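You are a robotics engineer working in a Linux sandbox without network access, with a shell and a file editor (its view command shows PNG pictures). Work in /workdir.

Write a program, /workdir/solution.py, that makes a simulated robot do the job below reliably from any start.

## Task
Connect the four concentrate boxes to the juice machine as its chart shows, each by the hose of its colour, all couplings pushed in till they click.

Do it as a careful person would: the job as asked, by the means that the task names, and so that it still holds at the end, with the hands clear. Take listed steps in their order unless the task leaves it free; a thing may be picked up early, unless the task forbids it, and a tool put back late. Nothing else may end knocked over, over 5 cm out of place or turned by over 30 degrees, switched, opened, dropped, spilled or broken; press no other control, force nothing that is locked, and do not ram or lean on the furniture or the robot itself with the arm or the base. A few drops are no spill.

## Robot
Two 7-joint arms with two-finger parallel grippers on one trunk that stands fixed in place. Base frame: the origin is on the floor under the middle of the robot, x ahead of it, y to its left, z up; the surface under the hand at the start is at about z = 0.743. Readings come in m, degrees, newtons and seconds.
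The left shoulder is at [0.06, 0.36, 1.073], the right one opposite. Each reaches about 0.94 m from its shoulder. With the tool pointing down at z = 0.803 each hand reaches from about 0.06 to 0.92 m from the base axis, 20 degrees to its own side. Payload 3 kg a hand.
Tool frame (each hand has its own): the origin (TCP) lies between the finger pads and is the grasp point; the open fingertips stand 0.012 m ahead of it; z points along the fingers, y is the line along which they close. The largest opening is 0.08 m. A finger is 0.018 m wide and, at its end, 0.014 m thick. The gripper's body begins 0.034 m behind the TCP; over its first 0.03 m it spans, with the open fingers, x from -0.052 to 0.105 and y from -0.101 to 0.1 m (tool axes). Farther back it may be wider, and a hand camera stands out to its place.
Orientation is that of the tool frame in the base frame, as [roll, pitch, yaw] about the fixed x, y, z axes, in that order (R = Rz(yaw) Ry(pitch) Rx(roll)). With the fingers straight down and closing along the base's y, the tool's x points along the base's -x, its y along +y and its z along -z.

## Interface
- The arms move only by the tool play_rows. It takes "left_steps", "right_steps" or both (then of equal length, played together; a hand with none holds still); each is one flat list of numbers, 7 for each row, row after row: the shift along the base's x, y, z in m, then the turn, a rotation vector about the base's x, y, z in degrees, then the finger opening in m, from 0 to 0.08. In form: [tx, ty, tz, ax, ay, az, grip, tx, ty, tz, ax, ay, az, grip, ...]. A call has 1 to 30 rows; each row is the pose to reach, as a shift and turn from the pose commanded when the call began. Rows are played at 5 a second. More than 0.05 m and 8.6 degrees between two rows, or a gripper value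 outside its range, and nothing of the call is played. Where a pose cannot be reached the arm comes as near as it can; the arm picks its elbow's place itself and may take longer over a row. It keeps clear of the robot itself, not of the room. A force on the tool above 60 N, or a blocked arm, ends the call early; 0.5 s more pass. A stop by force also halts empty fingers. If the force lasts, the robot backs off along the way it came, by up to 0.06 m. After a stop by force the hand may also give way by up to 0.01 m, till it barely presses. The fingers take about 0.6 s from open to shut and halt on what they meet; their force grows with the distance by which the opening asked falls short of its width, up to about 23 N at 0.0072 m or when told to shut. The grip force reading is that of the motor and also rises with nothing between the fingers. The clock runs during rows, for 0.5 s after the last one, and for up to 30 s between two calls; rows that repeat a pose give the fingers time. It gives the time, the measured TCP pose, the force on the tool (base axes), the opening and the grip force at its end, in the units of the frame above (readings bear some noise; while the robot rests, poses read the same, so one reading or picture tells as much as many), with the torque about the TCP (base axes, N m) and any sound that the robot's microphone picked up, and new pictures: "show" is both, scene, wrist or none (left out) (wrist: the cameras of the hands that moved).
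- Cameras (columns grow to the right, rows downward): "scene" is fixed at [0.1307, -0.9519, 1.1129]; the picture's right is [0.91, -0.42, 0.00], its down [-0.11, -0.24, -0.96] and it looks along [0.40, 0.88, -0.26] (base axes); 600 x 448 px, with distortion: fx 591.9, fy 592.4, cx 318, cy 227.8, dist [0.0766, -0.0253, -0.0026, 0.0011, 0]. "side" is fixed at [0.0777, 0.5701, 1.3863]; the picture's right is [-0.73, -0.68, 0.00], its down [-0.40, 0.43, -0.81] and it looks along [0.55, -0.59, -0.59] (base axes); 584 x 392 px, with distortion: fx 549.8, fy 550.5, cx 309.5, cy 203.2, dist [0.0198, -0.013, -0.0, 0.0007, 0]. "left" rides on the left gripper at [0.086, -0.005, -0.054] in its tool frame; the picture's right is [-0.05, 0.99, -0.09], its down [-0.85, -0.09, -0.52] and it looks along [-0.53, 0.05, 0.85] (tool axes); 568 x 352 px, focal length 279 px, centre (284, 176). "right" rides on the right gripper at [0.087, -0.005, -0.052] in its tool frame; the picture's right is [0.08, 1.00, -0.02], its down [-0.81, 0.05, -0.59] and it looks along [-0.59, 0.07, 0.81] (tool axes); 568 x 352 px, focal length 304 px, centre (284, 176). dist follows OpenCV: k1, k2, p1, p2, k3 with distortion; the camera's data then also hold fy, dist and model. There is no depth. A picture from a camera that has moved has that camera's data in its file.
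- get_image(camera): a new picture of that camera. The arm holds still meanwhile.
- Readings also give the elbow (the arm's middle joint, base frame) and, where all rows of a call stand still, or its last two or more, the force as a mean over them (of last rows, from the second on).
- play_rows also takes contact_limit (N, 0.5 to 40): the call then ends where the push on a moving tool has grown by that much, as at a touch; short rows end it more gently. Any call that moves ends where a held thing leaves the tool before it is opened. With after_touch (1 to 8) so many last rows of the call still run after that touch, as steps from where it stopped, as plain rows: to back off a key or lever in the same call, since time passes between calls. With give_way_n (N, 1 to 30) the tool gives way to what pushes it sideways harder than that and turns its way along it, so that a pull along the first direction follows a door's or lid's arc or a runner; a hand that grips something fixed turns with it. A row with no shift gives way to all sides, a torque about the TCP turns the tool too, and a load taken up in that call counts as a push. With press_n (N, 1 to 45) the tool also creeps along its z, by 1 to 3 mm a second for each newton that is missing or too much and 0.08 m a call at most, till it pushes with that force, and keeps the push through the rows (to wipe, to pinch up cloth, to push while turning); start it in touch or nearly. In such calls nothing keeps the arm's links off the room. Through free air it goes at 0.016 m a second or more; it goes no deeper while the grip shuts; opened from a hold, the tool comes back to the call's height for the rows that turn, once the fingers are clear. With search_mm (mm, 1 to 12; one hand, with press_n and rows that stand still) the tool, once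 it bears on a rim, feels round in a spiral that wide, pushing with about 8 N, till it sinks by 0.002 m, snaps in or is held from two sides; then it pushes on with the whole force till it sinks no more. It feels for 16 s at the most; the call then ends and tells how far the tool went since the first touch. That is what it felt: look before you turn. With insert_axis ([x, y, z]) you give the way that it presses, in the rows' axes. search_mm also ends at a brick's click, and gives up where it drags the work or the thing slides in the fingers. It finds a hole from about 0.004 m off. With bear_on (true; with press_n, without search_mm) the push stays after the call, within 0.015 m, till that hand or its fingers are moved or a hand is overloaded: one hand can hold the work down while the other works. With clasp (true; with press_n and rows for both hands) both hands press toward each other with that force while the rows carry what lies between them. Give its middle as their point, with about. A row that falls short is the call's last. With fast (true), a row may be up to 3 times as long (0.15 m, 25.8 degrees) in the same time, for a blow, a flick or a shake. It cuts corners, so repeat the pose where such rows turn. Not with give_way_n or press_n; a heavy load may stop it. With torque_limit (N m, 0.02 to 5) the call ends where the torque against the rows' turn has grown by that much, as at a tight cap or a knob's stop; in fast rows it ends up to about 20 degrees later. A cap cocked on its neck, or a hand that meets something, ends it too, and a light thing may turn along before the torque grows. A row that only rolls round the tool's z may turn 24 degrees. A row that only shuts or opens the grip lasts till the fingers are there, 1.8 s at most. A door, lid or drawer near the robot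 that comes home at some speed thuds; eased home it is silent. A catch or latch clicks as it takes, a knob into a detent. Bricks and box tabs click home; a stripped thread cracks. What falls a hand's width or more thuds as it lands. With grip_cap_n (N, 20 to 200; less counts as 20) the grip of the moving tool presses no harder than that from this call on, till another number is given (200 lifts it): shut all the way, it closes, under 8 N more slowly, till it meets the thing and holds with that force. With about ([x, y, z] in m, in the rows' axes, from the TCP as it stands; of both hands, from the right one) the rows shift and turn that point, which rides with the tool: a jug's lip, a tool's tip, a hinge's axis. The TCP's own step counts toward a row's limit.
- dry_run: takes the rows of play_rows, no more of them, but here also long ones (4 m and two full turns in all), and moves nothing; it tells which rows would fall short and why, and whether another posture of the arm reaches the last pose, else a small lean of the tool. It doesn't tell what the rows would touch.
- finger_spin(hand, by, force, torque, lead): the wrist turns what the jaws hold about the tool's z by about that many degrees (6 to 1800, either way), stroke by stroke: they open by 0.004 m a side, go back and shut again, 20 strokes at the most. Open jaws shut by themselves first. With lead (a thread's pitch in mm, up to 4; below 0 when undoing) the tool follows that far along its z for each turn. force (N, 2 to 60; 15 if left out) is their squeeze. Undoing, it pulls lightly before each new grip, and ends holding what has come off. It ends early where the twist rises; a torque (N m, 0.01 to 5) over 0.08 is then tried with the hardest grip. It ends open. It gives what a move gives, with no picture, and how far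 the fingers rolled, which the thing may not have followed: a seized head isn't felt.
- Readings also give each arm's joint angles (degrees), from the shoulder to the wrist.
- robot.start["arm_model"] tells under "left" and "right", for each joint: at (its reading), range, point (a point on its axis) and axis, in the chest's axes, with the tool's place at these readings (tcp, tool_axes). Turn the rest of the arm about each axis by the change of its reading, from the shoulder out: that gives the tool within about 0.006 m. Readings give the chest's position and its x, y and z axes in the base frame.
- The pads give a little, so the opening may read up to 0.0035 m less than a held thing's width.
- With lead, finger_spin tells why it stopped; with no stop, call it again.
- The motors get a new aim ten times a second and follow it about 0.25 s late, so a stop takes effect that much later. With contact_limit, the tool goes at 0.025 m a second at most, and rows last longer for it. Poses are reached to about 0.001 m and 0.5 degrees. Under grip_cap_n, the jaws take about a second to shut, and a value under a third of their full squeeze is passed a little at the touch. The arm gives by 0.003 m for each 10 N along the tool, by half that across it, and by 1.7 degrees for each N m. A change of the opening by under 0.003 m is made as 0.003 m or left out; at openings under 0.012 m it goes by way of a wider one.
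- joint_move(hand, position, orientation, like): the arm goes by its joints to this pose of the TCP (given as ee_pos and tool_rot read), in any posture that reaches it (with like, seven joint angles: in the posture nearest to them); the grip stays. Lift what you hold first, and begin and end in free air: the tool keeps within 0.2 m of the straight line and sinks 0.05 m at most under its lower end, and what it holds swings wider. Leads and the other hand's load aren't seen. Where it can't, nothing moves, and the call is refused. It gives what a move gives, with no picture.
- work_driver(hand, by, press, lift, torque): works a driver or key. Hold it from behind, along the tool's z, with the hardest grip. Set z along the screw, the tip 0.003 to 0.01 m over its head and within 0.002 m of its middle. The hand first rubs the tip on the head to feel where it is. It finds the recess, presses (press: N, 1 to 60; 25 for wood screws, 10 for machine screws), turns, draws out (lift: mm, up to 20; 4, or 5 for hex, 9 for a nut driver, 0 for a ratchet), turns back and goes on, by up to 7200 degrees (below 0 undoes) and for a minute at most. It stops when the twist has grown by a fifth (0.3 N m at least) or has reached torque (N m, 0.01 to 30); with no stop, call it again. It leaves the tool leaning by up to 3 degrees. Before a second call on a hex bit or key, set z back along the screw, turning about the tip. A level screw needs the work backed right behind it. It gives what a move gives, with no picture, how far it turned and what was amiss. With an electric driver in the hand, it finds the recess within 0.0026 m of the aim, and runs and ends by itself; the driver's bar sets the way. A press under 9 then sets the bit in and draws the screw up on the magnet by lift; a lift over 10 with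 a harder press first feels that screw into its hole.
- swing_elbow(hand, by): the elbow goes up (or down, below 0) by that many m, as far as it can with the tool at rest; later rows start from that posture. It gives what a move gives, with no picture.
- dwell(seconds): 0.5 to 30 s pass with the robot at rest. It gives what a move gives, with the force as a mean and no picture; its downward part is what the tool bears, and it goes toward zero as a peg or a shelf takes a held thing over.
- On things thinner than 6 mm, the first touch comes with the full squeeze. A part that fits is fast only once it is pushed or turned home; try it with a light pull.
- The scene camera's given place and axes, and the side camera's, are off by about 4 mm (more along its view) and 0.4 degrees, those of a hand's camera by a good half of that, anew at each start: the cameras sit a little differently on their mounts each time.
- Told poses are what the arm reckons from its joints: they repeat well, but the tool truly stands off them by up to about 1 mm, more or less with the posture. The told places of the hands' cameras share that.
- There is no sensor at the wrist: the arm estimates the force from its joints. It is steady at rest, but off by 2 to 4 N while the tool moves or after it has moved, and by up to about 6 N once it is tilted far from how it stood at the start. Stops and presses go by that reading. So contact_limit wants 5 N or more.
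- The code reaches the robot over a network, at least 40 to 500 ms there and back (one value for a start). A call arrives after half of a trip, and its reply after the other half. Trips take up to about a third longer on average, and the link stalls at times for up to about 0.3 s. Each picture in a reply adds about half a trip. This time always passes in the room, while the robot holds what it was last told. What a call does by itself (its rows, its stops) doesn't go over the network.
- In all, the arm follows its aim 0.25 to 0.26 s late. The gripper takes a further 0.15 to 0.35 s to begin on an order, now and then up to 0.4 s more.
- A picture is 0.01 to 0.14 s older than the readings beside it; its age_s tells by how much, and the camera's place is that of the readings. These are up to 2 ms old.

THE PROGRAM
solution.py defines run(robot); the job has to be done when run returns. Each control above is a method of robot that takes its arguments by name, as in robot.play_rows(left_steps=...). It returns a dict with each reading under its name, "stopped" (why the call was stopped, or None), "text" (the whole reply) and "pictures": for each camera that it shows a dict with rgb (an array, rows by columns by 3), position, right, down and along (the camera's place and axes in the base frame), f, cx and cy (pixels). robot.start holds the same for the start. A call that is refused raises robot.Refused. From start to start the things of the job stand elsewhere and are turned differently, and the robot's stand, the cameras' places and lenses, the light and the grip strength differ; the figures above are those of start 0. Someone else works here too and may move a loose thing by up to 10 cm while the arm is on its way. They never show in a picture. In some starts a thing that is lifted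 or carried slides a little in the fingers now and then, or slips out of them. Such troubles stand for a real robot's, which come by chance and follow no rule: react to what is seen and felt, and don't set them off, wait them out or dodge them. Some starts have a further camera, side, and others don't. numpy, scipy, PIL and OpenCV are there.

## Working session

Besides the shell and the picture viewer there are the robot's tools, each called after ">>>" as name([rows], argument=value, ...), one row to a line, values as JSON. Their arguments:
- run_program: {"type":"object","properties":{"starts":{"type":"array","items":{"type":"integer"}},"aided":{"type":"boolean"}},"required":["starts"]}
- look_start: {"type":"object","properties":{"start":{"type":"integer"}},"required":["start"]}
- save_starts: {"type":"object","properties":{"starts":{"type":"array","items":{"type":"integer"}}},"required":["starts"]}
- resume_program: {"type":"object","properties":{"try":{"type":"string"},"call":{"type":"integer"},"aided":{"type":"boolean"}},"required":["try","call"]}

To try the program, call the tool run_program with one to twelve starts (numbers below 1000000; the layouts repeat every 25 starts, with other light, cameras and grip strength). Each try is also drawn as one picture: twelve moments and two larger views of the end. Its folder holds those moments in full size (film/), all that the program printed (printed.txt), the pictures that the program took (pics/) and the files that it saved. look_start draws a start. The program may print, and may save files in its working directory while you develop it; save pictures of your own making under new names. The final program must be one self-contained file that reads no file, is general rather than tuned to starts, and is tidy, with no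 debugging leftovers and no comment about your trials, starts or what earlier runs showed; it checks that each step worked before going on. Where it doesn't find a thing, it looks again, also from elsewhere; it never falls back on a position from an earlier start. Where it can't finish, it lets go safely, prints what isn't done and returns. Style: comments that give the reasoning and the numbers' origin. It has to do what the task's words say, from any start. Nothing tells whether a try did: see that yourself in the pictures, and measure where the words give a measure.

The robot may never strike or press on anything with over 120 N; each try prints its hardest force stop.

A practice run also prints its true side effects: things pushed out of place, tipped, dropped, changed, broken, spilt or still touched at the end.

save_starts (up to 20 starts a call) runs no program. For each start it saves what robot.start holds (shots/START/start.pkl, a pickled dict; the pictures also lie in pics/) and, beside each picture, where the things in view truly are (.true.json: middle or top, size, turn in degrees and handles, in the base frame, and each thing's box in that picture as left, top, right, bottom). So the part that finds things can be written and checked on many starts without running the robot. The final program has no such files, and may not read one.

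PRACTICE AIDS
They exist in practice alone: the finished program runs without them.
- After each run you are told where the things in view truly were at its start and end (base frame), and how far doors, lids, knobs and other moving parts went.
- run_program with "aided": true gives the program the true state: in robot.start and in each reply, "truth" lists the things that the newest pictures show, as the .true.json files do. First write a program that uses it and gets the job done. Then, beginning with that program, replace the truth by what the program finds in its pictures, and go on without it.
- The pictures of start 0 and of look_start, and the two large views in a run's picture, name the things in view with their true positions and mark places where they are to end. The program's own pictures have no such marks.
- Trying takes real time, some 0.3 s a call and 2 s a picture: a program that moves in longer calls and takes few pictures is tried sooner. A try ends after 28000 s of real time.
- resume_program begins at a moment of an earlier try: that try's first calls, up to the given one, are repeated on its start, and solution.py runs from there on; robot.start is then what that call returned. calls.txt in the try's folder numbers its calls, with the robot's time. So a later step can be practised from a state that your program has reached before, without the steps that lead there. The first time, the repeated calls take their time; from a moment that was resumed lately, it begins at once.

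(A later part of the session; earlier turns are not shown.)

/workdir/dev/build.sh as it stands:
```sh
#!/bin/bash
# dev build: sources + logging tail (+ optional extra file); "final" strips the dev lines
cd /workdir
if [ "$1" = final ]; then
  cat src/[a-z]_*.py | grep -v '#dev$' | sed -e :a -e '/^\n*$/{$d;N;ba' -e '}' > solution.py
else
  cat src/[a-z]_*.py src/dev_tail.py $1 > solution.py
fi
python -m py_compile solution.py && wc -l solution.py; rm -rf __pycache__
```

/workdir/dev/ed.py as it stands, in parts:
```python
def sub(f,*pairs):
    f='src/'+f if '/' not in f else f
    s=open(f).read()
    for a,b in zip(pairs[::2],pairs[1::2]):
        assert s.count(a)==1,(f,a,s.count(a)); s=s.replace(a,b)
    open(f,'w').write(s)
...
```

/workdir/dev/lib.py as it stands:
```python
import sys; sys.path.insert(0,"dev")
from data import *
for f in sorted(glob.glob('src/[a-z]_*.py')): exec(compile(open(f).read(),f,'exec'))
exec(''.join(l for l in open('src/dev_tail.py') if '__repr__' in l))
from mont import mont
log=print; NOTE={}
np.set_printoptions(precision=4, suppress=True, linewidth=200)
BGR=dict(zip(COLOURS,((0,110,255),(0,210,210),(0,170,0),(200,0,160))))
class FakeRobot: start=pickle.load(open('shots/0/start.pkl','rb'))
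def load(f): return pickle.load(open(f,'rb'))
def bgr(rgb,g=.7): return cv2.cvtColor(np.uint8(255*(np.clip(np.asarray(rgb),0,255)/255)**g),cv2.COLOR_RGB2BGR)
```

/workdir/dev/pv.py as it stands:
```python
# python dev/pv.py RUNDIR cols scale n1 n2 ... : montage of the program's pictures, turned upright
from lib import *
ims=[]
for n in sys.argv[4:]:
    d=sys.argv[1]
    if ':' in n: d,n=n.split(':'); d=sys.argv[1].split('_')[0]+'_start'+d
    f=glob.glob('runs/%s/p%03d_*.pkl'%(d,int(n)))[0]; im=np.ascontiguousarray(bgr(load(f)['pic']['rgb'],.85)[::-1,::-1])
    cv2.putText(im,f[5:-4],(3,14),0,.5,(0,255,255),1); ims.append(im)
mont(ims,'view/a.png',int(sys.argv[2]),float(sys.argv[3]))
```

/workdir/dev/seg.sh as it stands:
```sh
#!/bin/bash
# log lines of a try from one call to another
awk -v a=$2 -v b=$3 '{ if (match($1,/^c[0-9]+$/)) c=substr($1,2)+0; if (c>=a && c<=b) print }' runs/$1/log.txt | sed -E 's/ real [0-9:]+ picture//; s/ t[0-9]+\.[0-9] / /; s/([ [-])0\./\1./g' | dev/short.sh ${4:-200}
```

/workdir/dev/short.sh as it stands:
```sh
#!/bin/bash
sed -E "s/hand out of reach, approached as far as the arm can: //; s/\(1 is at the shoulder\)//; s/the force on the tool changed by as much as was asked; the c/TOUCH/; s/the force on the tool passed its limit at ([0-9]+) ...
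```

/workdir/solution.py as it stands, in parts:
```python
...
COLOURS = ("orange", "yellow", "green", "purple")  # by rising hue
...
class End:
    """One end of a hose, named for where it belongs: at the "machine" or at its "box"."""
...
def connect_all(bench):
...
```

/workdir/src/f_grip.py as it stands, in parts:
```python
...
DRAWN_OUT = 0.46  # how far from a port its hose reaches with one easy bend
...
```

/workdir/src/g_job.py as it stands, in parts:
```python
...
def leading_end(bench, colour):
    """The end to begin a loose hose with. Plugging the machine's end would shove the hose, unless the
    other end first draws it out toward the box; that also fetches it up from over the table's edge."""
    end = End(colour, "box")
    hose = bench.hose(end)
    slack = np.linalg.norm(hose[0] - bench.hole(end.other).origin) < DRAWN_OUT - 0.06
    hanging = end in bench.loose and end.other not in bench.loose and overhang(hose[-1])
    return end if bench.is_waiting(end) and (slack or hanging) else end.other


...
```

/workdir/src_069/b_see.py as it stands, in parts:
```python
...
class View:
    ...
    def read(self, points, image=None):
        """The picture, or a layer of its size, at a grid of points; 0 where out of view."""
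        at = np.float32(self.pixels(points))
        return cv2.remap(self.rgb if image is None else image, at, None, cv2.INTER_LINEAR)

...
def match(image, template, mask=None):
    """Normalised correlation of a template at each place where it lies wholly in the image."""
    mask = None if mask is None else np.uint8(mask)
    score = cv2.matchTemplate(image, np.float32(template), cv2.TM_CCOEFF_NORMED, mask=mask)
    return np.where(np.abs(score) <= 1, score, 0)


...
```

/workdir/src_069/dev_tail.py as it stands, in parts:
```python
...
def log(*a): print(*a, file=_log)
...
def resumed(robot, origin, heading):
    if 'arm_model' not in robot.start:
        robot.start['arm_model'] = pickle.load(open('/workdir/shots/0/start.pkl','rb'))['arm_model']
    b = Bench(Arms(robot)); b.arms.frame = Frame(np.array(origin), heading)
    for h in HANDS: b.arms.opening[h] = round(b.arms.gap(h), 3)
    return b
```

View /workdir/view/a.png

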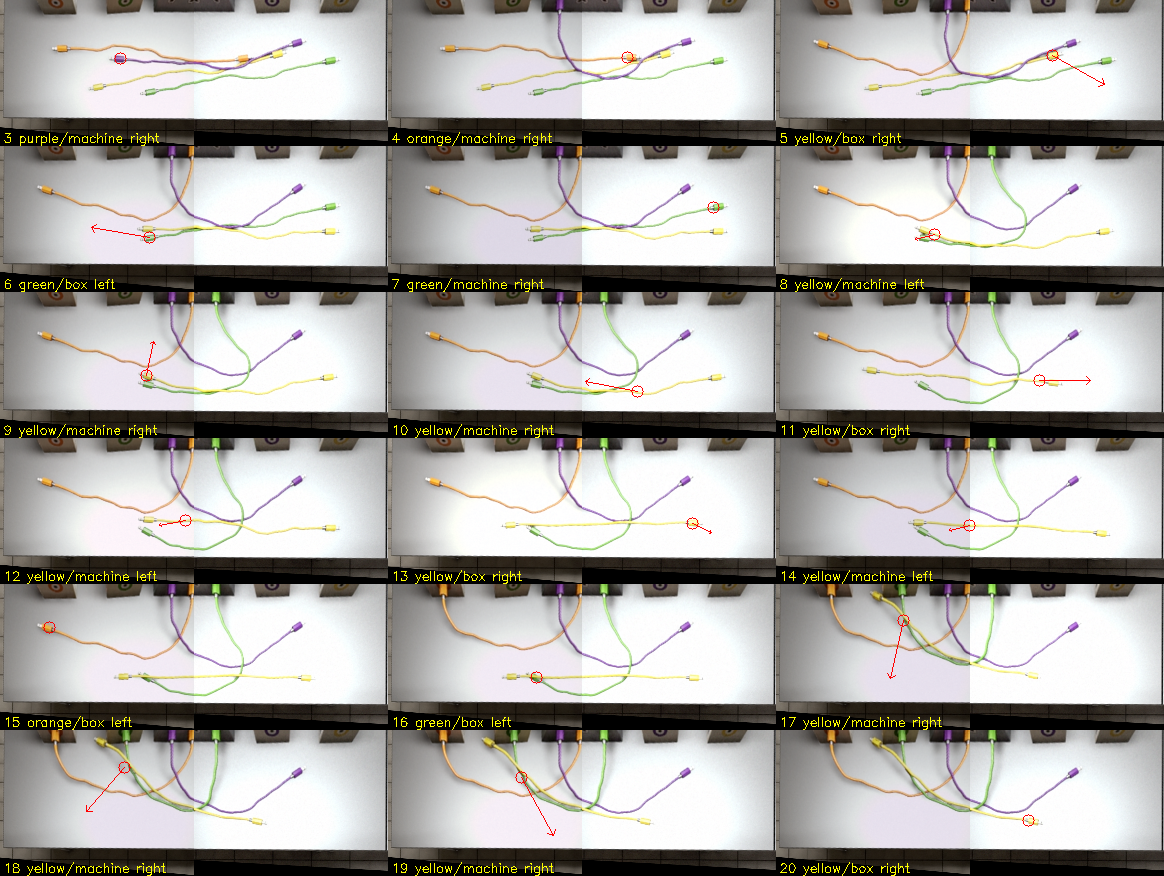

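```bash
cd /workdir && S=.0031 python dev/top.py 069_start2050 2 13 3; dev/seg.sh 069_start2050 289 330 150 | grep -v "^ c[0-9]* l " | grep -v couplings | head -50
```

```text
 c289 p049_right
 filled .00 .01 1.00* .00 1.00* .00 .94* .00
NEXT orange/machine right (-.190 -.066 .0205 h-45 t30)
 c290 r [-.2116 -.0442 .25 ] -45 -0 0 F [.4,-.7,.4] g .0798 J 0 0 48 64 
 c291 p050_right
closer orange/machine ['0.80 -.180 -.081 -42']
GRIP right (-.189 -.073 .0205 h-42 t30)
 c292 r [-.2109 -.0535 .2499] -42 0 -0 F [-.5,-.7,-.1] g .0338 J 0 0 49 60 
 c293 r [-.1894 -.0724 .0453] -42 30 0 F [.0,-.6,-.4] g .0338 J -42 -42 7 110 {cl11} 
 c294 r [-.1878 -.073 .0264] -42 30 0 F [3.1,.4,2.0] g .034 J -44 -24 2 98 {cl7} TOUCH 
 c295 r [-.1881 -.0724 .0222] -42 30 0 F [6.4,-.1,5.2] g .0342 J -45 -24 2 98 {cl7} 
 c296 r [-.1867 -.0722 .0227] -43 30 1 F [11.3,.9,6.7] g .0199 J -45 -24 1 98 
NOTE raised7
 c297 r [-.1917 -.0685 .0595] -42 22 0 F [7.8,-.8,-.6] g .0201 J -36 -22 10 88 {cl11} TOUCH 
plug orange/machine NONE
 c298 r [-.1905 -.0651 .0713] -43 17 1 F [9.7,-1.7,-1.1] g .0205 J -28 -17 13 81 {cl11} TOUCH 
 c299 r [-.189 -.0646 .0818] -44 12 1 F [10.5,-1.9,-1.6] g .0205 J -19 -9 17 73 {cl11} TOUCH 
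 c300 r [-.1862 -.0632 .0929] -44 7 1 F [11.0,-1.4,-2.6] g .0205 J -13 -2 22 65 {cl11} TOUCH 
 c301 r [-.1865 -.0621 .0487] -44 7 1 F [8.9,-1.1,.7] g .0205 J -12 0 16 65 {cl11} 
 c302 r [-.183 -.0636 .0334] -45 7 2 F [6.2,-2.1,2.6] g .0203 J -11 0 14 65 {cl7} TOUCH 
 c303 r [-.1839 -.0631 .0284] -44 7 1 F [9.4,-2.7,6.6] g .0198 J -11 0 13 65 MISS .005 {cl7} 
 c304 r [-.1806 -.0637 .031 ] -45 7 2 F [.0,-.4,-.3] g .0342 J -12 0 13 65 
 c305 r [-.1937 -.0578 .1224] -44 -1 -1 F [1.1,.2,-.1] g .0342 J -6 4 33 59 MISS .011 {cl11} 
 c306 r [-.1862 -.0582 .13 ] -65 -0 0 F [.2,.1,-.2] g .0798 J -9 4 33 79 {cl11} 
 c307 r [-.1857 -.0583 .13 ] -44 -0 0 F [-.3,-.3,-1.5] g .0798 J -6 2 33 59 {cl11} 
 c308 r [-.1859 -.058 .3099] -45 0 0 F [-1.0,-.6,-1.1] g .0798 J -6 0 58 62 {cl7} 
 c309 r [-.262 -.2643 .4746] -0 17 0 F [-.2,.2,-.8] g .0798 J -21 -14 63 5 
 c310 p051_left
 c311 p052_right
boxes .91 h78 .082 .465 2 | .86 h136 .056 .212 -1 | .95 h327 .078 -.260 -2 | .90 h104 .078 -.437 4
 c312 r [-.2813 -.2657 .4362] 0 -7 -0 F [.5,-1.3,-.5] g .0798 J -24 -10 85 2 
 c313 p053_left
 c314 p054_right
 filled .00 .00 1.00* .00 1.00* .00 .95* .00
NEXT orange/machine right (-.188 -.054 .0205 h-45 t30)
 c315 r [-.21 -.0325 .2506] -45 -0 0 F [-.1,-.2,-1.0] g .0798 J -5 0 49 66 
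 c316 p055_right
closer orange/machine ['0.84 -.179 -.073 -39']
GRIP right (-.188 -.065 .0205 h-39 t30)
 c317 r [-.2112 -.0465 .2498] -39 -0 0 F [.1,-1.1,-.5] g .0342 J -5 0 48 58 
 c318 r [-.1885 -.0646 .0462] -39 30 -0 F [1.0,.0,.7] g .0342 J -45 -35 4 102 {cl11} 
 c319 r [-.1872 -.0663 .0216] -39 30 0 F [3.1,-1.4,3.9] g .0344 J -44 -26 1 98 {cl7} 
 c320 r [-.1849 -.065 .0224] -40 30 1 F [8.6,2.4,4.7] g .0181 J -45 -26 0 99 
NOTE raised6
 c321 r [-.1908 -.0623 .06 ] -40 22 0 F [8.0,-1.1,-.6] g .0181 J -35 -24 9 88 {cl11} TOUCH 
plug orange/machine NONE
 c322 r [-.1898 -.0608 .0698] -40 18 1 F [8.6,-.9,-.7] g .0181 J -27 -20 12 82 {cl11} TOUCH 
 c323 r [-.1879 -.0598 .0808] -41 13 1 F [9.9,-1.6,-2.2] g .0181 J -19 -13 16 73 {cl11} TOUCH 
 c324 r [-.186 -.0598 .0906] -41 8 1 F [11.1,-2.7,-2.1] g .0179 J -12 -5 20 65 {cl11} TOUCH 
 c325 r [-.1864 -.0591 .0494] -41 8 2 F [9.0,-2.2,1.6] g .0179 J -11 -4 15 65 {cl11} 
```

View /workdir/view/a.png

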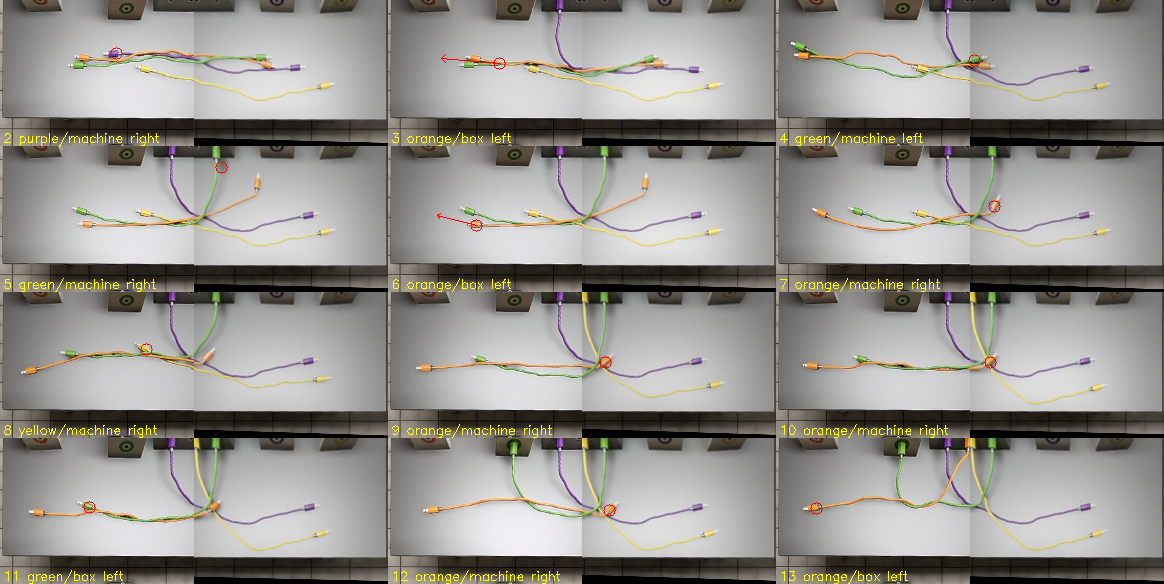

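```bash
cd /workdir && dev/seg.sh 069_start2040 493 525 140 | grep -v "^ c[0-9]* l " | grep -v couplings | head -48; dev/seg.sh 069_start2040 598 632 140 | grep -E "depth|NOTE|socket|plug"
```

```text
 c493 p112_right
 filled .45* .96* .00 1.00* .56* .92* .26* .00
NEXT purple/box right (-.048 -.255 .0155 h-5 t30)
 c494 r [-.0784 -.2525 .2498] -5 -0 0 F [-1.2,1.4,-3.2] g .08 J 7 -3 59 10 
 c495 p113_right
closer purple/box ['0.90 -.037 -.259 -18']
 c496 r [-.1851 -.2088 .2501] 1 -0 0 F [-.9,.6,-1.3] g .08 J 10 -1 52 9 
 c497 p114_right
socket .96 [((0.0005),(-.001))]
GRIP right (-.048 -.255 .0155 h-8 t30)
 c498 r [-.0779 -.25 .2503] -8 0 0 F [-1.1,-.9,-3.1] g .0381 J 7 -3 59 14 
 c499 r [-.0483 -.2557 .0403] -8 30 0 F [-2.6,1.9,-1.3] g .0381 J -11 -13 -4 29 {cl11} 
 c500 r [-.0485 -.2554 .0161] -8 30 -0 F [-.8,.9,1.1] g .0381 J -12 -13 -5 29 {cl7} 
 c501 r [-.0491 -.2579 .0157] -8 30 -0 F [-1.4,-2.4,.3] g .0174 J -13 -13 -5 30 
 c502 r [-.0735 -.2039 .0713] 1 30 0 F [-2.3,.1,-1.9] g .0174 J -7 -18 -5 25 {cl11} 
 c503 r [-.0731 -.2056 .0538] 1 30 -0 F [-1.2,.8,-1.6] g .0174 J -9 -17 -6 26 {cl11} 
 c504 r [-.0556 -.2056 .0536] 1 30 -0 F [-1.5,1.0,-3.9] g .0174 J -8 -17 -4 25 {cl7} TOUCH 
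 c505 r [-.0528 -.2 .0503] 1 29 -0 F [-9.1,-.8,-4.3] g .0174 J -7 -16 -2 24 {pr18,se6} ['went: [.0026,.0056,-.003]']
 depth [ .0052 .0056 -.0062] False slack .0000
 c506 r [-.0503 -.1981 .0542] -1 31 0 F [-6.3,-.1,-4.4] g .0176 J -9 -15 -4 27 
 depth [ .0079 .0074 -.0023] False slack .0002
 c507 r [-.0494 -.1922 .0531] -2 30 1 F [-8.8,-.4,-3.7] g .0176 J -8 -14 -3 26 {pr18,se6} ['went: [.0007,.006,-.0013]']
 depth [ .0088 .0134 -.0034] False slack .0000
 c508 r [-.045 -.1895 .0568] -3 31 -0 F [-2.7,1.8,-2.7] g .0176 J -12 -12 -2 28 MISS .005 
 depth [.0133 .016 .0003] False slack .0002
 c509 r [-.0422 -.1887 .0565] -4 31 0 F [-2.2,1.5,-2.9] g .0176 J -12 -11 -2 29 
 depth [ .016 .0167 -. ] False slack .0002
 c510 r [-.0384 -.1906 .0563] -4 30 -0 F [-1.4,.9,-1.1] g .0176 J -12 -11 0 28 
 depth [ .0198 .0148 -.0002] False slack .0002
 c511 r [-.0368 -.1908 .0558] -3 31 -0 F [-5.5,1.8,-1.1] g .0176 J -12 -12 -1 27 
 depth [ .0214 .0145 -.0007] False slack .0002
 c512 r [-.0367 -.1893 .0562] -3 31 0 F [-14.1,2.0,-1.3] g .0176 J -11 -11 -2 27 
 depth [ .0216 .016 -.0003] False slack .0002
 c513 p115_right
NOTE regrip
 c514 r [-.0378 -.19 .0565] -4 30 0 F [-2.6,1.1,-1.4] g .0176 J -11 -11 0 27 
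 c515 r [-.0382 -.1901 .0564] -4 30 1 F [-2.6,.6,-2.8] g .0256 J -11 -11 0 27 
 c516 r [-.0752 -.1907 .0561] 1 30 0 F [-.4,1.4,-.8] g .0256 J -10 -14 -6 24 {cl11} 
 c517 r [-.0752 -.1908 .056 ] 1 30 0 F [-.7,1.4,-.6] g .0115 J -10 -14 -6 24 
 c518 r [-.0495 -.191 .0558] 1 30 0 F [-2.2,2.5,-2.2] g .0115 J -7 -14 -3 23 {cl7} 
 c519 r [-.0495 -.191 .056 ] 1 30 0 F [-2.1,2.5,-2.2] g .0 J -7 -14 -3 23 
 c520 p116_right
 c521 p117_right
 c522 r [-.0504 -.1907 .0559] 1 30 0 F [-1.8,2.2,-1.6] g .0 J -7 -14 -3 23 
 c523 r [-.0728 -.1909 .0564] 1 30 0 F [.3,1.3,-3.2] g .0 J -9 -13 -5 24 
plug purple/box NONE
 c524 r [-.0738 -.1907 .0564] 1 30 0 F [-.6,1.6,-3.4] g .0381 J -9 -13 -5 24 
 c525 r [-.133 -.1909 .1296] 1 -0 -0 F [.2,2.6,-1.4] g .0381 J 9 -6 42 13 {cl11} 
socket .96 [((0.0005),(-.0015))]
 depth [ .019 -.0038 -.0005] False slack .0000
 depth [ .0224 -.005 -.0011] False slack .0007
 depth [ .0232 -.0043 -.0012] False slack .0007
 depth [ .0225 -.0051 -.0008] False slack .0007
 depth [ .022 -.004 -.0004] False slack .0007
 depth [ .0222 -.0036 -.0003] False slack .0007
NOTE regrip
 depth [-.0002 -.0045 .0007] True slack .0000
plug purple/box CLICK
```

```bash
cd /workdir && dev/seg.sh 069_start2040 444 490 140 | grep -E "depth|NOTE|socket|plug|GRIP|closer| p[0-9]"|head -24;  dev/seg.sh 069_start2040 534 566 140 | grep -E "depth|NOTE|socket|plug|GRIP|closer| p[0-9]" | head -24; python dev/pv.py 069_start2040 3 0.9 102 103 113 115 116 125
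```

```text
 c444 p101_right
 c446 p102_right
closer purple/box ['0.89 -.092 -.322 -48']
 c448 p103_right
socket .95 [((0.0005),(-.001))]
GRIP right (-.100 -.313 .0155 h-48 t30)
NOTE elbow
 depth [ .0111 -.0051 -.0026] False slack .0000
 depth [ .0142 -.0045 -.0024] False slack .0000
 depth [ .0187 -.0047 -.0029] False slack .0000
 depth [ .0233 -.0046 -.0027] False slack .0000
 depth [ .0248 -.0059 -.002 ] False slack .0000
 c463 p104_right
NOTE regrip
 c470 p105_right
 c471 p106_right
plug purple/box NONE
 c480 p107_left
 c481 p108_right
 c489 p109_left
 c490 p110_right
 c534 p121_right
 c536 p122_right
closer purple/box ['0.88 -.043 -.203 0']
 c538 p123_right
socket .96 [((0.0005),(-.0015))]
GRIP right (-.055 -.203 .0155 h0 t30)
 depth [.0044 .0053 .0064] False slack .0000
 depth [.0064 .0063 .0014] False slack .0000
 depth [.009 .0122 .001 ] False slack .0000
 depth [.0124 .0151 .003 ] False slack .0000
 depth [.0166 .0139 .0018] False slack .0000
 depth [.0204 .0147 .001 ] False slack .0000
 depth [.0206 .0151 .0016] False slack .0000
 c553 p124_right
NOTE regrip
 c560 p125_right
 c561 p126_right
plug purple/box NONE
```

View /workdir/view/a.png

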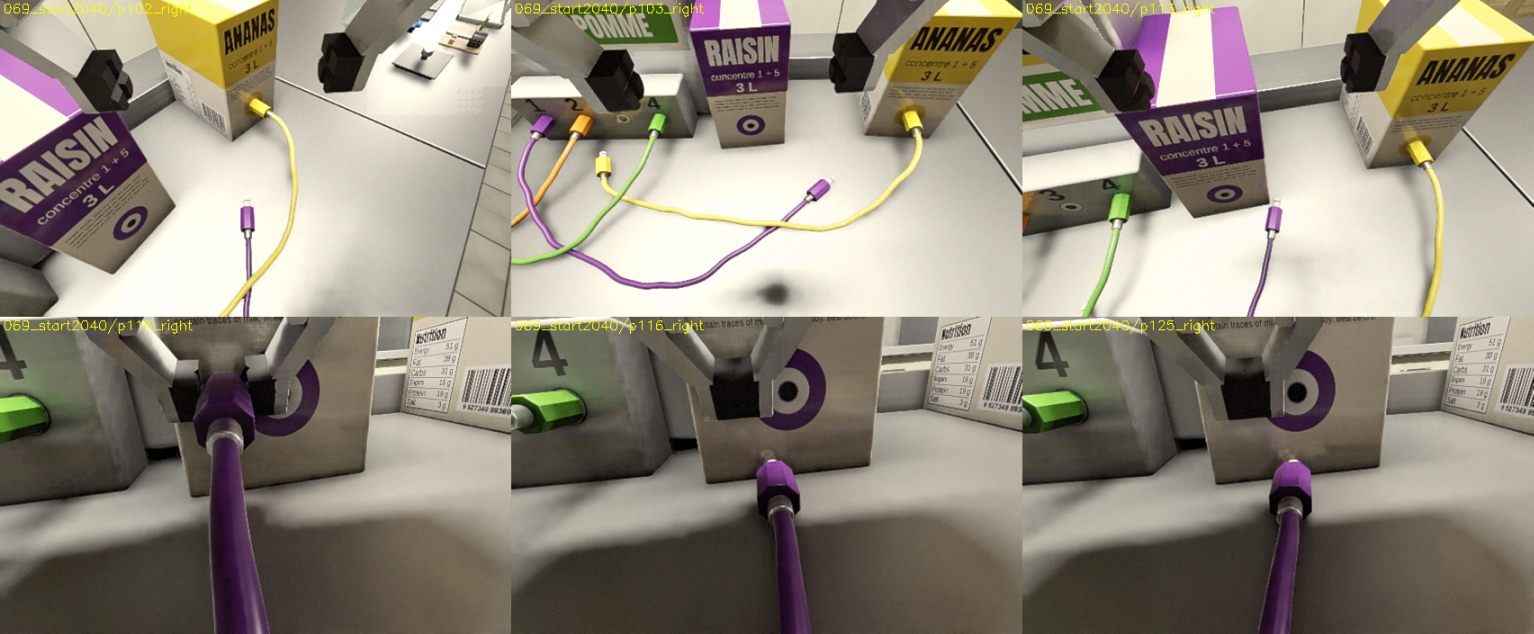

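```bash
cd /workdir && cat > dev/aimerr.py <<'EOF'
import re,sys,glob,numpy as np
rows=[]
for d in sorted(sum((glob.glob('runs/%s_start*'%r) for r in sys.argv[1:]),[])):
    try: L=open(d+'/log.txt').read().splitlines()
    except Exception: continue
    hand=None; deps=[]; out=[]
    for l in L:
        m=re.search(r"GRIP .*?(left|right)",l)
        if m: hand=m.group(1); deps=[]
        m=re.search(r"depth \[([^\]]*)\]",l)
        if m: deps.append([float(x) for x in m.group(1).split()])
        m=re.search(r"plug .*colour='(\w+)', goal='(\w+)'\) (CLICK|NONE)",l)
        if m and deps:
            if m.group(3)=='CLICK':
                out.append('%s%s%s%+.0f'%(m.group(1)[0],m.group(2)[0],hand[0].upper(),deps[0][1]*1000)); rows.append((m.group(2),hand,deps[0][1],deps[0][2]))
            else: out.append('(%s%s%s)'%(m.group(1)[0],m.group(2)[0],hand[0].upper()))
    print(d[5:],' '.join(out))
for g in ('machine','box'):
    for h in ('left','right'):
        a=np.array([r[2:] for r in rows if r[:2]==(g,h)])*1000
        print(g,h,len(a),a.mean(0).round(1),a.std(0).round(1))
EOF
python dev/aimerr.py 068 069; grep -n "def camera_offset" -A22 src/b_see.py; grep -n "def find_socket" -A26 src/b_see.py
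```

```text
068_start2023 
068_start2025 
068_start2026 
068_start2027 
068_start2028 
068_start2029 
068_start2030 
068_start2031 
068_start2032 
068_start2033 
068_start2035 
068_start2036 
069_start2034 
069_start2037 
069_start2039 
069_start2040 
069_start2042 
069_start2044 
069_start2045 
069_start2047 
069_start2050 
069_start2051 
069_start2058 
069_start2061 
machine left 0 nan nan
machine right 0 nan nan
box left 0 nan nan
box right 0 nan nan
122:def camera_offset(view, pose):
123-    """How far too much to the right a camera's place is told: as far as its own black fingertips,
124-    wide open with their middles 45.5 mm from the TCP, seem to be off, beyond their usual -0.8 mm."""
125-    step = 0.00025
126-    y, shifts = steps(-0.063, 0.063, step), steps(-0.007, 0.007, step)
127-    tips = grid(0.009, padded(shifts, y), steps(0, 0.008, step))
128-    rgb = view.read(pose.at + tips @ pose.rotation.as_matrix().T)
129-    brightness = np.log(rgb.max(2) + 5).mean(1, keepdims=True)
130-    off_finger = np.abs(np.abs(y[:, None]) - 0.0455)
131-    score = match(brightness, ramp(off_finger, 0.004, 0.006), off_finger < 0.009)
132-    log('offset', shifts[score.argmax()], score.max())  #dev
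133-    return shifts[score.argmax()] + 0.0008 if score.max() > 0.45 else 0.0
134-
135-
136-def fit_chart(views, guess, turns, xs, y_reach, z_reach, step):
137-    """Machine frames near a guess in which the chart's pattern of ink fits, with their scores."""
138-    y, z = steps(-0.14, 0.14, step), steps(0.133, 0.359, step)
139-    Y, Z = np.meshgrid(y, z, indexing="ij")
140-    off_row = np.min([np.abs(Z - row) for row in ROW_Z], 0)
141-    off_number, off_label = np.abs(Y - 0.1105), np.abs(Y + 0.056)
142-    ink = (off_row < 0.0225) & ((off_number < 0.0215) | (off_label < 0.078))
143-    ink |= (off_row < 0.005) & (np.abs(Y) < 0.13) | (Z > 0.356)  # joining lines, heading
144-    lettering = (off_row < 0.019) & ((off_number < 0.015) | (off_label < 0.052))
237:def find_socket(view, guess):
238-    """The socket near a guess, a pale ring of 23 mm round a dark hole, or None."""
239-    step = 0.0005
240-    span, ys, zs = (steps(-reach, reach, step) for reach in (0.014, 0.02, 0.012))
241-    radius = np.hypot(*np.meshgrid(span, span))
242-    ring = ramp(radius, 0.004, 0.006) * ramp(radius, 0.0125, 0.0105)
243-    face = view.read(guess.world(grid(0, padded(ys, span), padded(zs, span))), view.rgb.min(2))
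244-    score = match(face, ring, radius < 0.014)
245-    log('socket %.2f' % score.max(), [(round(ys[i], 4), round(zs[j], 4)) for i, j in np.argwhere(score == score.max())])  #dev
246-    return best_of((score[i, j], Frame(guess.world([0, ys[i], 0]), guess.heading))
247-                   for i, j in peaks(score, len(ys), 0.55))
248-
249-
250-def filling(views, colour, hole):
251-    """How clearly a coupling of a colour stands out of a hole. Only the rear of its hexagon
252-    counts, since a socket has a halo of the same colour."""
253-    rear = hole.world(grid(steps(-0.028, -0.02, 0.002), steps(-0.024, 0.024, 0.002), 0))
254-    return cover(paint_at(views, [colour], rear), np.ones((5, 7))).max()
255-
256-
257-def trace_hose(views, colour, coupling):
258-    """Points 1 cm apart from a coupling's middle along its hose, while that is seen on the table."""
259-    points = list(coupling.world(grid(-steps(0, 0.03, 0.01), 0, 0)))
260-    heading, unseen = coupling.heading + 180, 0
261-    turns, ahead = steps(-45, 45, 3), steps(0.006, 0.03, 0.003)
262-    # Other hoses hide a few cm of it at most.
263-    while len(points) < 100 * HOSE_LENGTH and unseen < 5 and not overhang(points[-1]):/workdir/dev/aimerr.py:21: RuntimeWarning: Mean of empty slice.
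  print(g,h,len(a),a.mean(0).round(1),a.std(0).round(1))
numpy/_core/_methods.py:144: RuntimeWarning: invalid value encountered in scalar divide
  ret = ret.dtype.type(ret / rcount)
numpy/_core/_methods.py:222: RuntimeWarning: Degrees of freedom <= 0 for slice
  ret = _var(a, axis=axis, dtype=dtype, out=out, ddof=ddof,
numpy/_core/_methods.py:180: RuntimeWarning: invalid value encountered in divide
  arrmean = um.true_divide(arrmean, div, out=arrmean,
numpy/_core/_methods.py:214: RuntimeWarning: invalid value encountered in scalar divide
  ret = ret.dtype.type(ret / rcount)
```

```bash
cd /workdir && grep -m3 -E "plug |GRIP" runs/069_start2040/log.txt | cut -c1-200; grep -m1 -E "CLICK" runs/069_start2040/log.txt | cut -c1-200; grep -E "^.{0,30}offset" runs/069_start2040/log.txt | head -3
```

```text
GRIP right (-0.183 -0.309 0.0132 h99 t5) -> (-0.183 -0.449 0.0132 h105 t5)
GRIP left (-0.082 0.274 0.0148 h-15 t12) rake -> (-0.122 0.274 0.0148 h-15 t12)
GRIP left (-0.141 0.284 0.0132 h-93 t5) -> (-0.186 0.444 0.0132 h-118 t5)
plug purple/machine CLICK
offset -0.00024999999999999415 0.77998495
offset -0.003499999999999997 0.56801045
```

```bash
cd /workdir && python - <<'EOF'
import re
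s=open('dev/aimerr.py').read()
s=s.replace("""plug .*colour='(\\w+)', goal='(\\w+)'\\) (CLICK|NONE)""","""plug (\\w+)/(\\w+) (CLICK|NONE)""")
s=s.replace("    for l in L:\n","    for l in L:\n        m=re.match(r'offset (\\S+) (\\S+)',l)\n        if m: out.append('[%+.1f %.2f]'%(1000*float(m.group(1))+.8,float(m.group(2))))\n")
open('dev/aimerr.py','w').write(s)
EOF
python dev/aimerr.py 062 064 068 069
```

```text
062_start2000 [-0.7 0.80] [-2.4 0.80] gbR+6 gmR+2 pbR-0 pmR+1 obL+0 omR-0 ybR-2 ymR+0
062_start2001 [+1.3 0.72] [-1.2 0.63] obL+2 (omL) omL-1 pbR-4 pmR+1 gbR+5 gmL-1 ybR+2 ymR+2
062_start2002 [+1.1 0.70] [-3.2 0.73] obL+1 omL-2 pbR+1 pmR-0 ybR+0 ymR-0 gbR+1 gmR+1
062_start2003 [+0.3 0.69] [+1.6 0.65] gbR+2 gmL+1 ybR+1 ymR-1 obL+1 omL+2 pbR+0 pmR-0
062_start2004 [+0.8 0.88] [-1.2 0.71] ybR+1 ymL-0 obL-2 omL+0 pbR+2 pmL+0 gbL+0 gmL-2
062_start2005 [+1.3 0.82] [-2.2 0.38] obL-3 omR+0 ybR+3 ymR+0 pbR+3 pmR+1 gbR+10 gmR-0
062_start2006 [+0.1 0.79] [-3.4 0.42] pbR+1 pmR+2 obL+1 omL-2 ybR+1 ymR+1 gbL-2 (gmR) gmR-0
062_start2007 [-0.2 0.76] [-2.2 0.60] obL-5 omR+1 gbR-1 gmL+1 pbR-8 pmR+1 ybR+1 ymR+0
062_start2008 [-0.7 0.57] [+0.1 0.62] obL+1 omR+2 pbR+1 (pmL) pmR-0 ybR-3 ymR+1 gbL+1 gmL-0
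062_start2009 [-2.2 0.27] [-0.7 0.77] pbR+1 pmR+0 obL+0 omL-2 ybR+1 ymR+1 gbR+2 gmL-2
062_start2010 [+1.3 0.66] [-2.9 0.56] obL-1 omL+4 pbR+0 pmL+0 (gbR) gbL+1 gmL-1 ybR+3 ymR+1
062_start2011 [-0.7 0.86] [-2.4 0.31] obL+2 omR+2 pbR+2 pmR+1 ybR-1 ymR-0 gbL-0 gmR+2
064_start2012 [+0.1 0.86] [+2.3 0.59] pbR-8 pmR+0 gbR+0 gmL+0 ybR+0 ymR-0 obL-1 omL-2
064_start2013 [+0.6 0.71] [-2.7 0.27] obL+1 omR+2 pbR+3 pmR-0 gbR+5 gmR-0 ybR+3 ymR+0
064_start2014 [+1.8 0.77] [-0.4 0.87] pbR+4 pmR+2 obL-1 omL+2 gbR+3 gmL+0 ybR+2 ymR+0
064_start2015 [+2.6 0.52] [+1.6 0.57] ybR+2 ymR-0 obL-4 omL-0 pbR+1 pmR+0 gbL-5 gmR+0
064_start2016 [+2.1 0.62] [-3.2 0.56] pbR-1 pmR+1 obL+2 omL-0 ybR+3 ymR+1 gbL+1 gmR+1
064_start2017 [-3.2 0.63] [-3.7 0.53] obL-5 omR+2 pbR-1 pmR+2 ybR-1 ymR-1 gbL+4 gmR+0
064_start2018 [-1.4 0.48] [-1.2 0.62] obL-3 omR-1 gbR+2 gmR-1 pbR+4 (pmR) pmR-0 ybR+4 ymR+0
064_start2019 [-2.2 0.79] [-0.7 0.59] pbR-1 pmL+0 obL+2 (omL) omR-0 ybR+2 ymR+1 gbL-1 gmL-0
064_start2020 [+0.1 0.74] [+1.6 0.56] obL+2 omL+0 gbL+1 gmL-0 pbR-6 pmL+1 ybR+0 ymL-1
064_start2021 [+0.3 0.84] [+1.1 0.50] (pbR) pbR+2 pmL+1 obL+0 omL-2 ybR+2 ymR+1 gbL+6 gmR+2
064_start2022 [+4.1 0.83] [-0.7 0.56] obL+1 omL+2 ybR+2 (ymR) ymR+0 pbR-0
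064_start2024 [-0.4 0.68] [+1.1 0.29] gbR-0 gmL-3 pbR-1 (pmR) pmL-0 obL-1 omL-1 ybR-1 ymR-0
068_start2023 [-0.7 0.75] [-0.7 0.37] obL+3 omR+1 gbL+1 gmR-0 pbR+2 pmR-2 ybR-6 ymR-0
068_start2025 [+2.6 0.55] [+0.3 0.47] gbR+8 gmR+1 pbR-2 (pmR) pmR-1 (obL) obL+0 (omL) omL-0 ybR-2 ymR-0
068_start2026 [-3.2 0.38] [-2.2 0.64] obL+2 omR-0 pbR+1 (pmR) pmL+0 ybR+0 ymR-0 gbR+1 gmR-0
068_start2027 [-1.4 0.69] [-0.2 0.68] obL-2 omL+1 pbR+1 pmR+1 ybR-3 ymR-1 gbR+7 gmR+0
068_start2028 [+0.1 0.79] [+1.8 0.73] gbR+4 gmL-1 obL-4 omL+1 ybR+0 ymR-0 pbR-0 pmR+2
068_start2029 [+0.3 0.69] [+1.6 0.77] ybR+6 ymR+0 obL+3 omL+2 pbR+0 pmR-0 gbL+3 gmL+1
068_start2030 [+1.1 0.88] [-2.7 0.76] obL+3 omR+1 ybR+1 ymR-0 pbR-0 pmR-2 gbR-1 gmR-0
068_start2031 [+0.3 0.83] [+0.6 0.87] pbR+2 pmL+1 obL+1 (omL) omR-1 gbL+2 gmL+0 ybR+0 ymR+1
068_start2032 [+0.3 0.79] [+0.8 0.69] obL+1 omR-0 pbR-4 pmR+0 ybR+0 ymR-0 gbR+2 gmL-1
068_start2033 [-0.7 0.88] [+1.8 0.84] obL+1 omR-1 pbR+1 pmL+1 ybR+1 ymR-1
068_start2035 [+1.6 0.62] [-1.9 0.70] obL+4 omL+1 pbL+2 pmL-2 gbR+2 gmL-1 ybR+2 ymR+1
068_start2036 [+2.6 0.82] [+0.8 0.83] obL-1 omR+0 pbR+1 pmR+1 ybR+4 ymR-0
069_start2034 [-1.4 0.56] [+0.1 0.73] gmL-0 pmR+0 (omL) omR+0 ymR-0 obL-1 gbR+1 pbR+1
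069_start2037 [-0.2 0.62] [+0.8 0.53] pmR+5 omL+1 ymR+0 gmL-2 obL+3 gbL+5 ybR+3 pbR+2
069_start2039 [-1.2 0.78] [-1.9 0.83] pmR+2 omL+0 gmL+0 ymR+1 obL+2 gbR+1 ybR-1 pbR+3
069_start2040 [+0.6 0.78] [-2.7 0.57] pmR-0 (omR) omR+0 (ymR) gmR+0 (obL) obL+2 gbL+2 ybR-2 (pbR) (pbR) (pbR) ymR+0 pbR-4
069_start2042 [-0.9 0.63] [-0.7 0.86] pmR+2 omR-1 gmR+1 obL+1 gbL+1 ybR+2 pbR+4 ymR-0
069_start2044 [+1.1 0.59] [-0.2 0.70] gmR+4 omL-2 pmR+2 ymR-0 obL-2 (gbL) (gbL) gbL+4 ybR+0 pbR+2
069_start2045 [-2.4 0.77] [+6.3 0.87] gmL-3 ymL-1 pmL+0 omL-1 obL+0 gbL-7 ybR+2 pbR+1
069_start2047 [-0.9 0.71] [+0.1 0.86] omR+1 pmR+0 ymR-0 gmL-0 obL+2 gbR-3 ybR+0 pbR-0
069_start2050 [+1.1 0.50] [+0.1 0.86] pmR-0 (gmL) gmR+0 (omR) ymR-1 gbL+1 omR+0 obL+1 ybR+3 pbR+1
069_start2051 [-1.9 0.84] [-0.4 0.65] omL+2 pmR+0 gmR-0 (ymR) ymR-0 obL-0 gbL+1 ybR+2 pbR+0
069_start2058 [+1.1 0.57] [+1.1 0.83] pmR+0 omR+1 gmL-1 ymR-1 obL+0 gmR+0 gmR+1 gmR-0 gmR+0 ybR+2 pbR-1
069_start2061 [+0.3 0.74] [-1.9 0.83] omL+2 pmR+2 ymR+0 gmR-0 obL+2 gbL+1 ybR+3 pbR+1
machine left 63 [-0.1  3. ] [1.3 3.2]
machine right 129 [0.4 3.2] [1.  3.3]
box left 71 [0.5 0.6] [2.4 1.5]
box right 116 [0.9 0.9] [2.7 2.3]
```

```bash
cd /workdir && python - <<'EOF'
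import sys
sys.path.insert(0,'dev')
from ed import *
sub('src/g_job.py',
"< DRAWN_OUT - 0.06\n", "< DRAWN_OUT - 0.06 * (1 + bench.toil[end])\n")
EOF
cat dev/x.py; python dev/frame.py runs/069_start2058 || python dev/frame.py 069_start2058; grep -n "def resumed" -A22 src/dev_tail.py dev/*.py | head -40
```

```text
def run(robot):
    b = resumed(robot, ORIGIN, HEADING); arms = b.arms; h = 'left'; arms.opening[h] = 0
    b.boxes = {c: Frame(np.array(o), a) for c, (o, a) in pickle.load(open('/workdir/runs/064_start2022/p059_left.pkl', 'rb'))['note']['boxes'].items()}
    arms.feel(h, arms.pose(h).shifted([.02, 0, -.001]))
    b.shake_off(h)
    b.withdraw(h)
    for tilt in (-7, 17): b.overview(tilt, np.zeros(3))
ORIGIN,HEADING=[0.6981, -0.0494, 0.7433],1.5
src/dev_tail.py:31:def resumed(robot, origin, heading):
src/dev_tail.py-32-    if 'arm_model' not in robot.start:
src/dev_tail.py-33-        robot.start['arm_model'] = pickle.load(open('/workdir/shots/0/start.pkl','rb'))['arm_model']
src/dev_tail.py-34-    b = Bench(Arms(robot)); b.arms.frame = Frame(np.array(origin), heading)
src/dev_tail.py-35-    for h in HANDS: b.arms.opening[h] = round(b.arms.gap(h), 3)
src/dev_tail.py-36-    return b
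--
dev/resumed.py:1:def resumed(robot, origin, heading):
dev/resumed.py-2-    if 'arm_model' not in robot.start:
dev/resumed.py-3-        robot.start['arm_model'] = pickle.load(open('/workdir/shots/0/start.pkl','rb'))['arm_model']
dev/resumed.py-4-    b = Bench(Arms(robot)); b.arms.frame = Frame(np.array(origin), heading)
dev/resumed.py-5-    for h in HANDS: b.arms.opening[h] = round(b.arms.gap(h), 3)
dev/resumed.py-6-    return bTraceback (most recent call last):
  File "/workdir/dev/frame.py", line 3, in <module>
    L=open(f'/workdir/runs/{sys.argv[1]}/log.txt').read(); m=re.search(r'machine Frame\(origin=array\(\[(.*?)\]\), heading=np.float64\((.*?)\)',L); z=re.search(r'table True \S+ (\S+)',L)
      ~~~~^^^^^^^^^^^^^^^^^^^^^^^^^^^^^^^^^^^^^^^^
FileNotFoundError: [Errno 2] No such file or directory: '/workdir/runs/runs/069_start2058/log.txt'
```

```bash
cd /workdir && cat > dev/x.py <<'EOF'
def run(robot):
    b = resumed(robot, ORIGIN, HEADING)
    note = pickle.load(open('/workdir/runs/069_start2058/p038_left.pkl', 'rb'))['note']
    b.casts, b.offsets = note['casts'], note['offsets']
    b.ports = PORTS
    b.clicked = {End(c, 'machine') for c in COLOURS} | {End('orange', 'box')}
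    global feel_table
    feel_table = lambda bench: None
    try:
        connect_all(b)
    except Unfinished as e:
        print(e)
    print(len(b.plugged))
EOF
python dev/frame.py 069_start2058 >> dev/x.py; echo "PORTS=$(grep -m1 -o "ports {.*" runs/069_start2058/log.txt | sed 's/ports //')" >> dev/x.py; tail -3 dev/x.py; dev/build.sh dev/x.py; tail -25 solution.py | head -12; sed -n 1,30p src/dev_tail.py
```

```text
    print(len(b.plugged))
ORIGIN,HEADING=[0.7315, 0.0229, 0.7394999999999999],3.0
PORTS={'orange': np.int64(1), 'yellow': np.int64(2), 'green': np.int64(3), 'purple': np.int64(0)}
1811 solution.py

Pose.__repr__ = lambda p: '(%.3f %.3f %.4f h%d t%d)' % (*p.at, wrap(p.heading), p.tilt)
End.__repr__ = lambda e: e.colour + '/' + e.goal
Grip.__repr__ = lambda g: f'{g.hand} {g.pose}' + ' rake' * (not g.opening) + (f' -> {g.set_down}' if g.set_down else '')
def resumed(robot, origin, heading):
    if 'arm_model' not in robot.start:
        robot.start['arm_model'] = pickle.load(open('/workdir/shots/0/start.pkl','rb'))['arm_model']
    b = Bench(Arms(robot)); b.arms.frame = Frame(np.array(origin), heading)
    for h in HANDS: b.arms.opening[h] = round(b.arms.gap(h), 3)
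    return b
def run(robot):
    b = resumed(robot, ORIGIN, HEADING)


import sys, pickle, time
_out = sys.stdout
_log = open('log.txt', 'w', buffering=1)
_n = [0, 0]
np.set_printoptions(precision=4, suppress=True, linewidth=200)
def log(*a): print(*a, file=_log)
def trace_call(arms, paths, options, final=True):
    l = arms.last; _n[1] += 1
    extra = [x[:150] for x in l['text'].split('\n') if not x.startswith(('left', 'right', 'chest', 'clock', 'pictures', 'truth', 'stop')) or 'reach' in x[:40] or 'clear' in x[:80]]
    options = {k: round(v) for k, v in options.items() if k not in ('insert_axis', 'about')}
    for h in paths:
        p = arms.pose(h)
        if .012 < l[h + '_finger_gap'] < .022 and l.get('truth'):
            T = [Pose(p.at, 0, 30).rotation.apply(p.rotation.inv().apply(arms.frame.local(t['centre']) - p.at)) for t in l['truth'] if 'coupling' in t['name']]
            T = [t for t in T if np.linalg.norm(t) < .04]
            if T: extra = extra + ['IN %.0f %.0f' % (T[0][0] * 1000, T[0][2] * 1000)]
        miss = np.linalg.norm(paths[h][-1].at - p.at) if len(paths[h]) and final else 0
        log(f"  c{_n[1]} t{l['clock']} {h[0]}", p.at, '%.0f %.0f %.0f' % (p.heading, p.tilt, p.roll), 'F', l[h + '_force'], 'g', l[h + '_finger_gap'], 'J', ' '.join('%d' % l[h + '_joint angles'][k] for k in (2, 4, 5, 6)),
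            'MISS %.3f' % miss if miss > .004 and not l['stopped'] else '', {k: v for k, v in options.items() if k != 'insert_axis'} or '', (l['stopped'] or '').split('): ')[-1][:60], extra or '')
def trace_picture(arms, hand, reply):
    _n[0] += 1; _n[1] += 1
    log(f'  c{_n[1]} real {time.strftime("%H:%M:%S")} picture p{_n[0]:03d}_{hand}')
    pickle.dump({'pic': reply['pictures'][hand], 'truth': reply.get('truth'), 'state': {k: v for k, v in arms.last.items() if k not in ('pictures', 'truth')}, 'note': dict(NOTE)}, open(f'p{_n[0]:03d}_{hand}.pkl', 'wb'))
NOTE = {}

Pose.__repr__ = lambda p: '(%.3f %.3f %.4f h%d t%d)' % (*p.at, wrap(p.heading), p.tilt)
End.__repr__ = lambda e: e.colour + '/' + e.goal
Grip.__repr__ = lambda g: f'{g.hand} {g.pose}' + ' rake' * (not g.opening) + (f' -> {g.set_down}' if g.set_down else '')
```

>>> resume_program(try="069_start2058", call=240)

```text
start 2058: the program ran to its end; ended at 1826 s after 255 calls; force stops 0; side effects: none; picture: runs/070_start2058/film.png
truly, at the start (base frame, m): orange hose middle [0.581, 0.082, 0.746]; orange coupling middle [0.548, 0.365, 0.749], turned 10.0 degrees; orange coupling middle [0.665, -0.19, 0.749], turned -175.0 degrees; green hose middle [0.419, -0.081, 0.745]; green coupling middle [0.476, 0.194, 0.749], turned -113.0 degrees; green coupling middle [0.467, -0.351, 0.749], turned -166.0 degrees; purple hose middle [0.588, -0.04, 0.746]; purple coupling middle [0.525, 0.236, 0.749], turned 41.0 degrees; purple coupling middle [0.664, -0.312, 0.749], turned -162.0 degrees; yellow hose middle [0.453, -0.016, 0.744]; yellow coupling middle [0.441, 0.268, 0.749], turned 178.0 degrees; yellow coupling middle [0.524, -0.284, 0.749], turned -159.0 degrees; grape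 concentrate box middle [0.76, -0.205, 0.835], turned -81.0 degrees; pineapple concentrate box middle [0.737, -0.433, 0.835], turned -165.0 degrees; apple concentrate box middle [0.767, 0.237, 0.835], turned -85.0 degrees; orange concentrate box middle [0.726, 0.445, 0.835], turned -144.0 degrees
truly, at the end (base frame, m): orange hose middle [0.614, 0.266, 0.762]; orange coupling middle [0.695, 0.486, 0.789], turned 6.0 degrees; orange coupling middle [0.712, 0.052, 0.789], turned -162.0 degrees; green hose middle [0.57, 0.094, 0.77]; green coupling middle [0.684, 0.241, 0.789], turned 18.0 degrees; green coupling middle [0.717, -0.065, 0.789], turned 158.0 degrees; purple hose middle [0.583, -0.066, 0.763]; purple coupling middle [0.71, 0.109, 0.789], turned -16.0 degrees; purple coupling middle [0.707, -0.218, 0.79], turned -106.0 degrees; yellow hose middle [0.611, -0.206, 0.762]; yellow coupling middle [0.715, -0.007, 0.79], turned -13.0 degrees; yellow coupling middle [0.732, -0.387, 0.79], turned 33.0 degrees
8
```

```bash
cd /workdir && dev/build.sh; dev/sum.sh 070; S=.0031 python dev/top.py 070_start2058 0 11 3
```

```text
1796 solution.py
== runs/070_start2058 real 10:40:08 real 10:59:15  untwist 3 reach 0
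| c6 gb Lfree | c26 gb Lfree | c44 gb Lfree | c63 gb Lfree | c81 gb Lfree slip95! slip95! | c97 gb Lfree | c117 gb Lfree | c135 gb Rfree TAKE! | c152 yb R + | c176 pb R + | c200 gb Rfree hooked | c222 gb R - - +Traceback (most recent call last):
  File "/workdir/dev/top.py", line 14, in <module>
    P=[load(f'{d}/{p}.pkl') for p in ps]; fr=Frame(*P[0]['note']['machine']); V=[View(p['pic'],fr,p['note']['casts'][q[5:]]) for p,q in zip(P,ps)]
                                                    ~~~~~~~~~~~~^^^^^^^^^^^
KeyError: 'machine'
```

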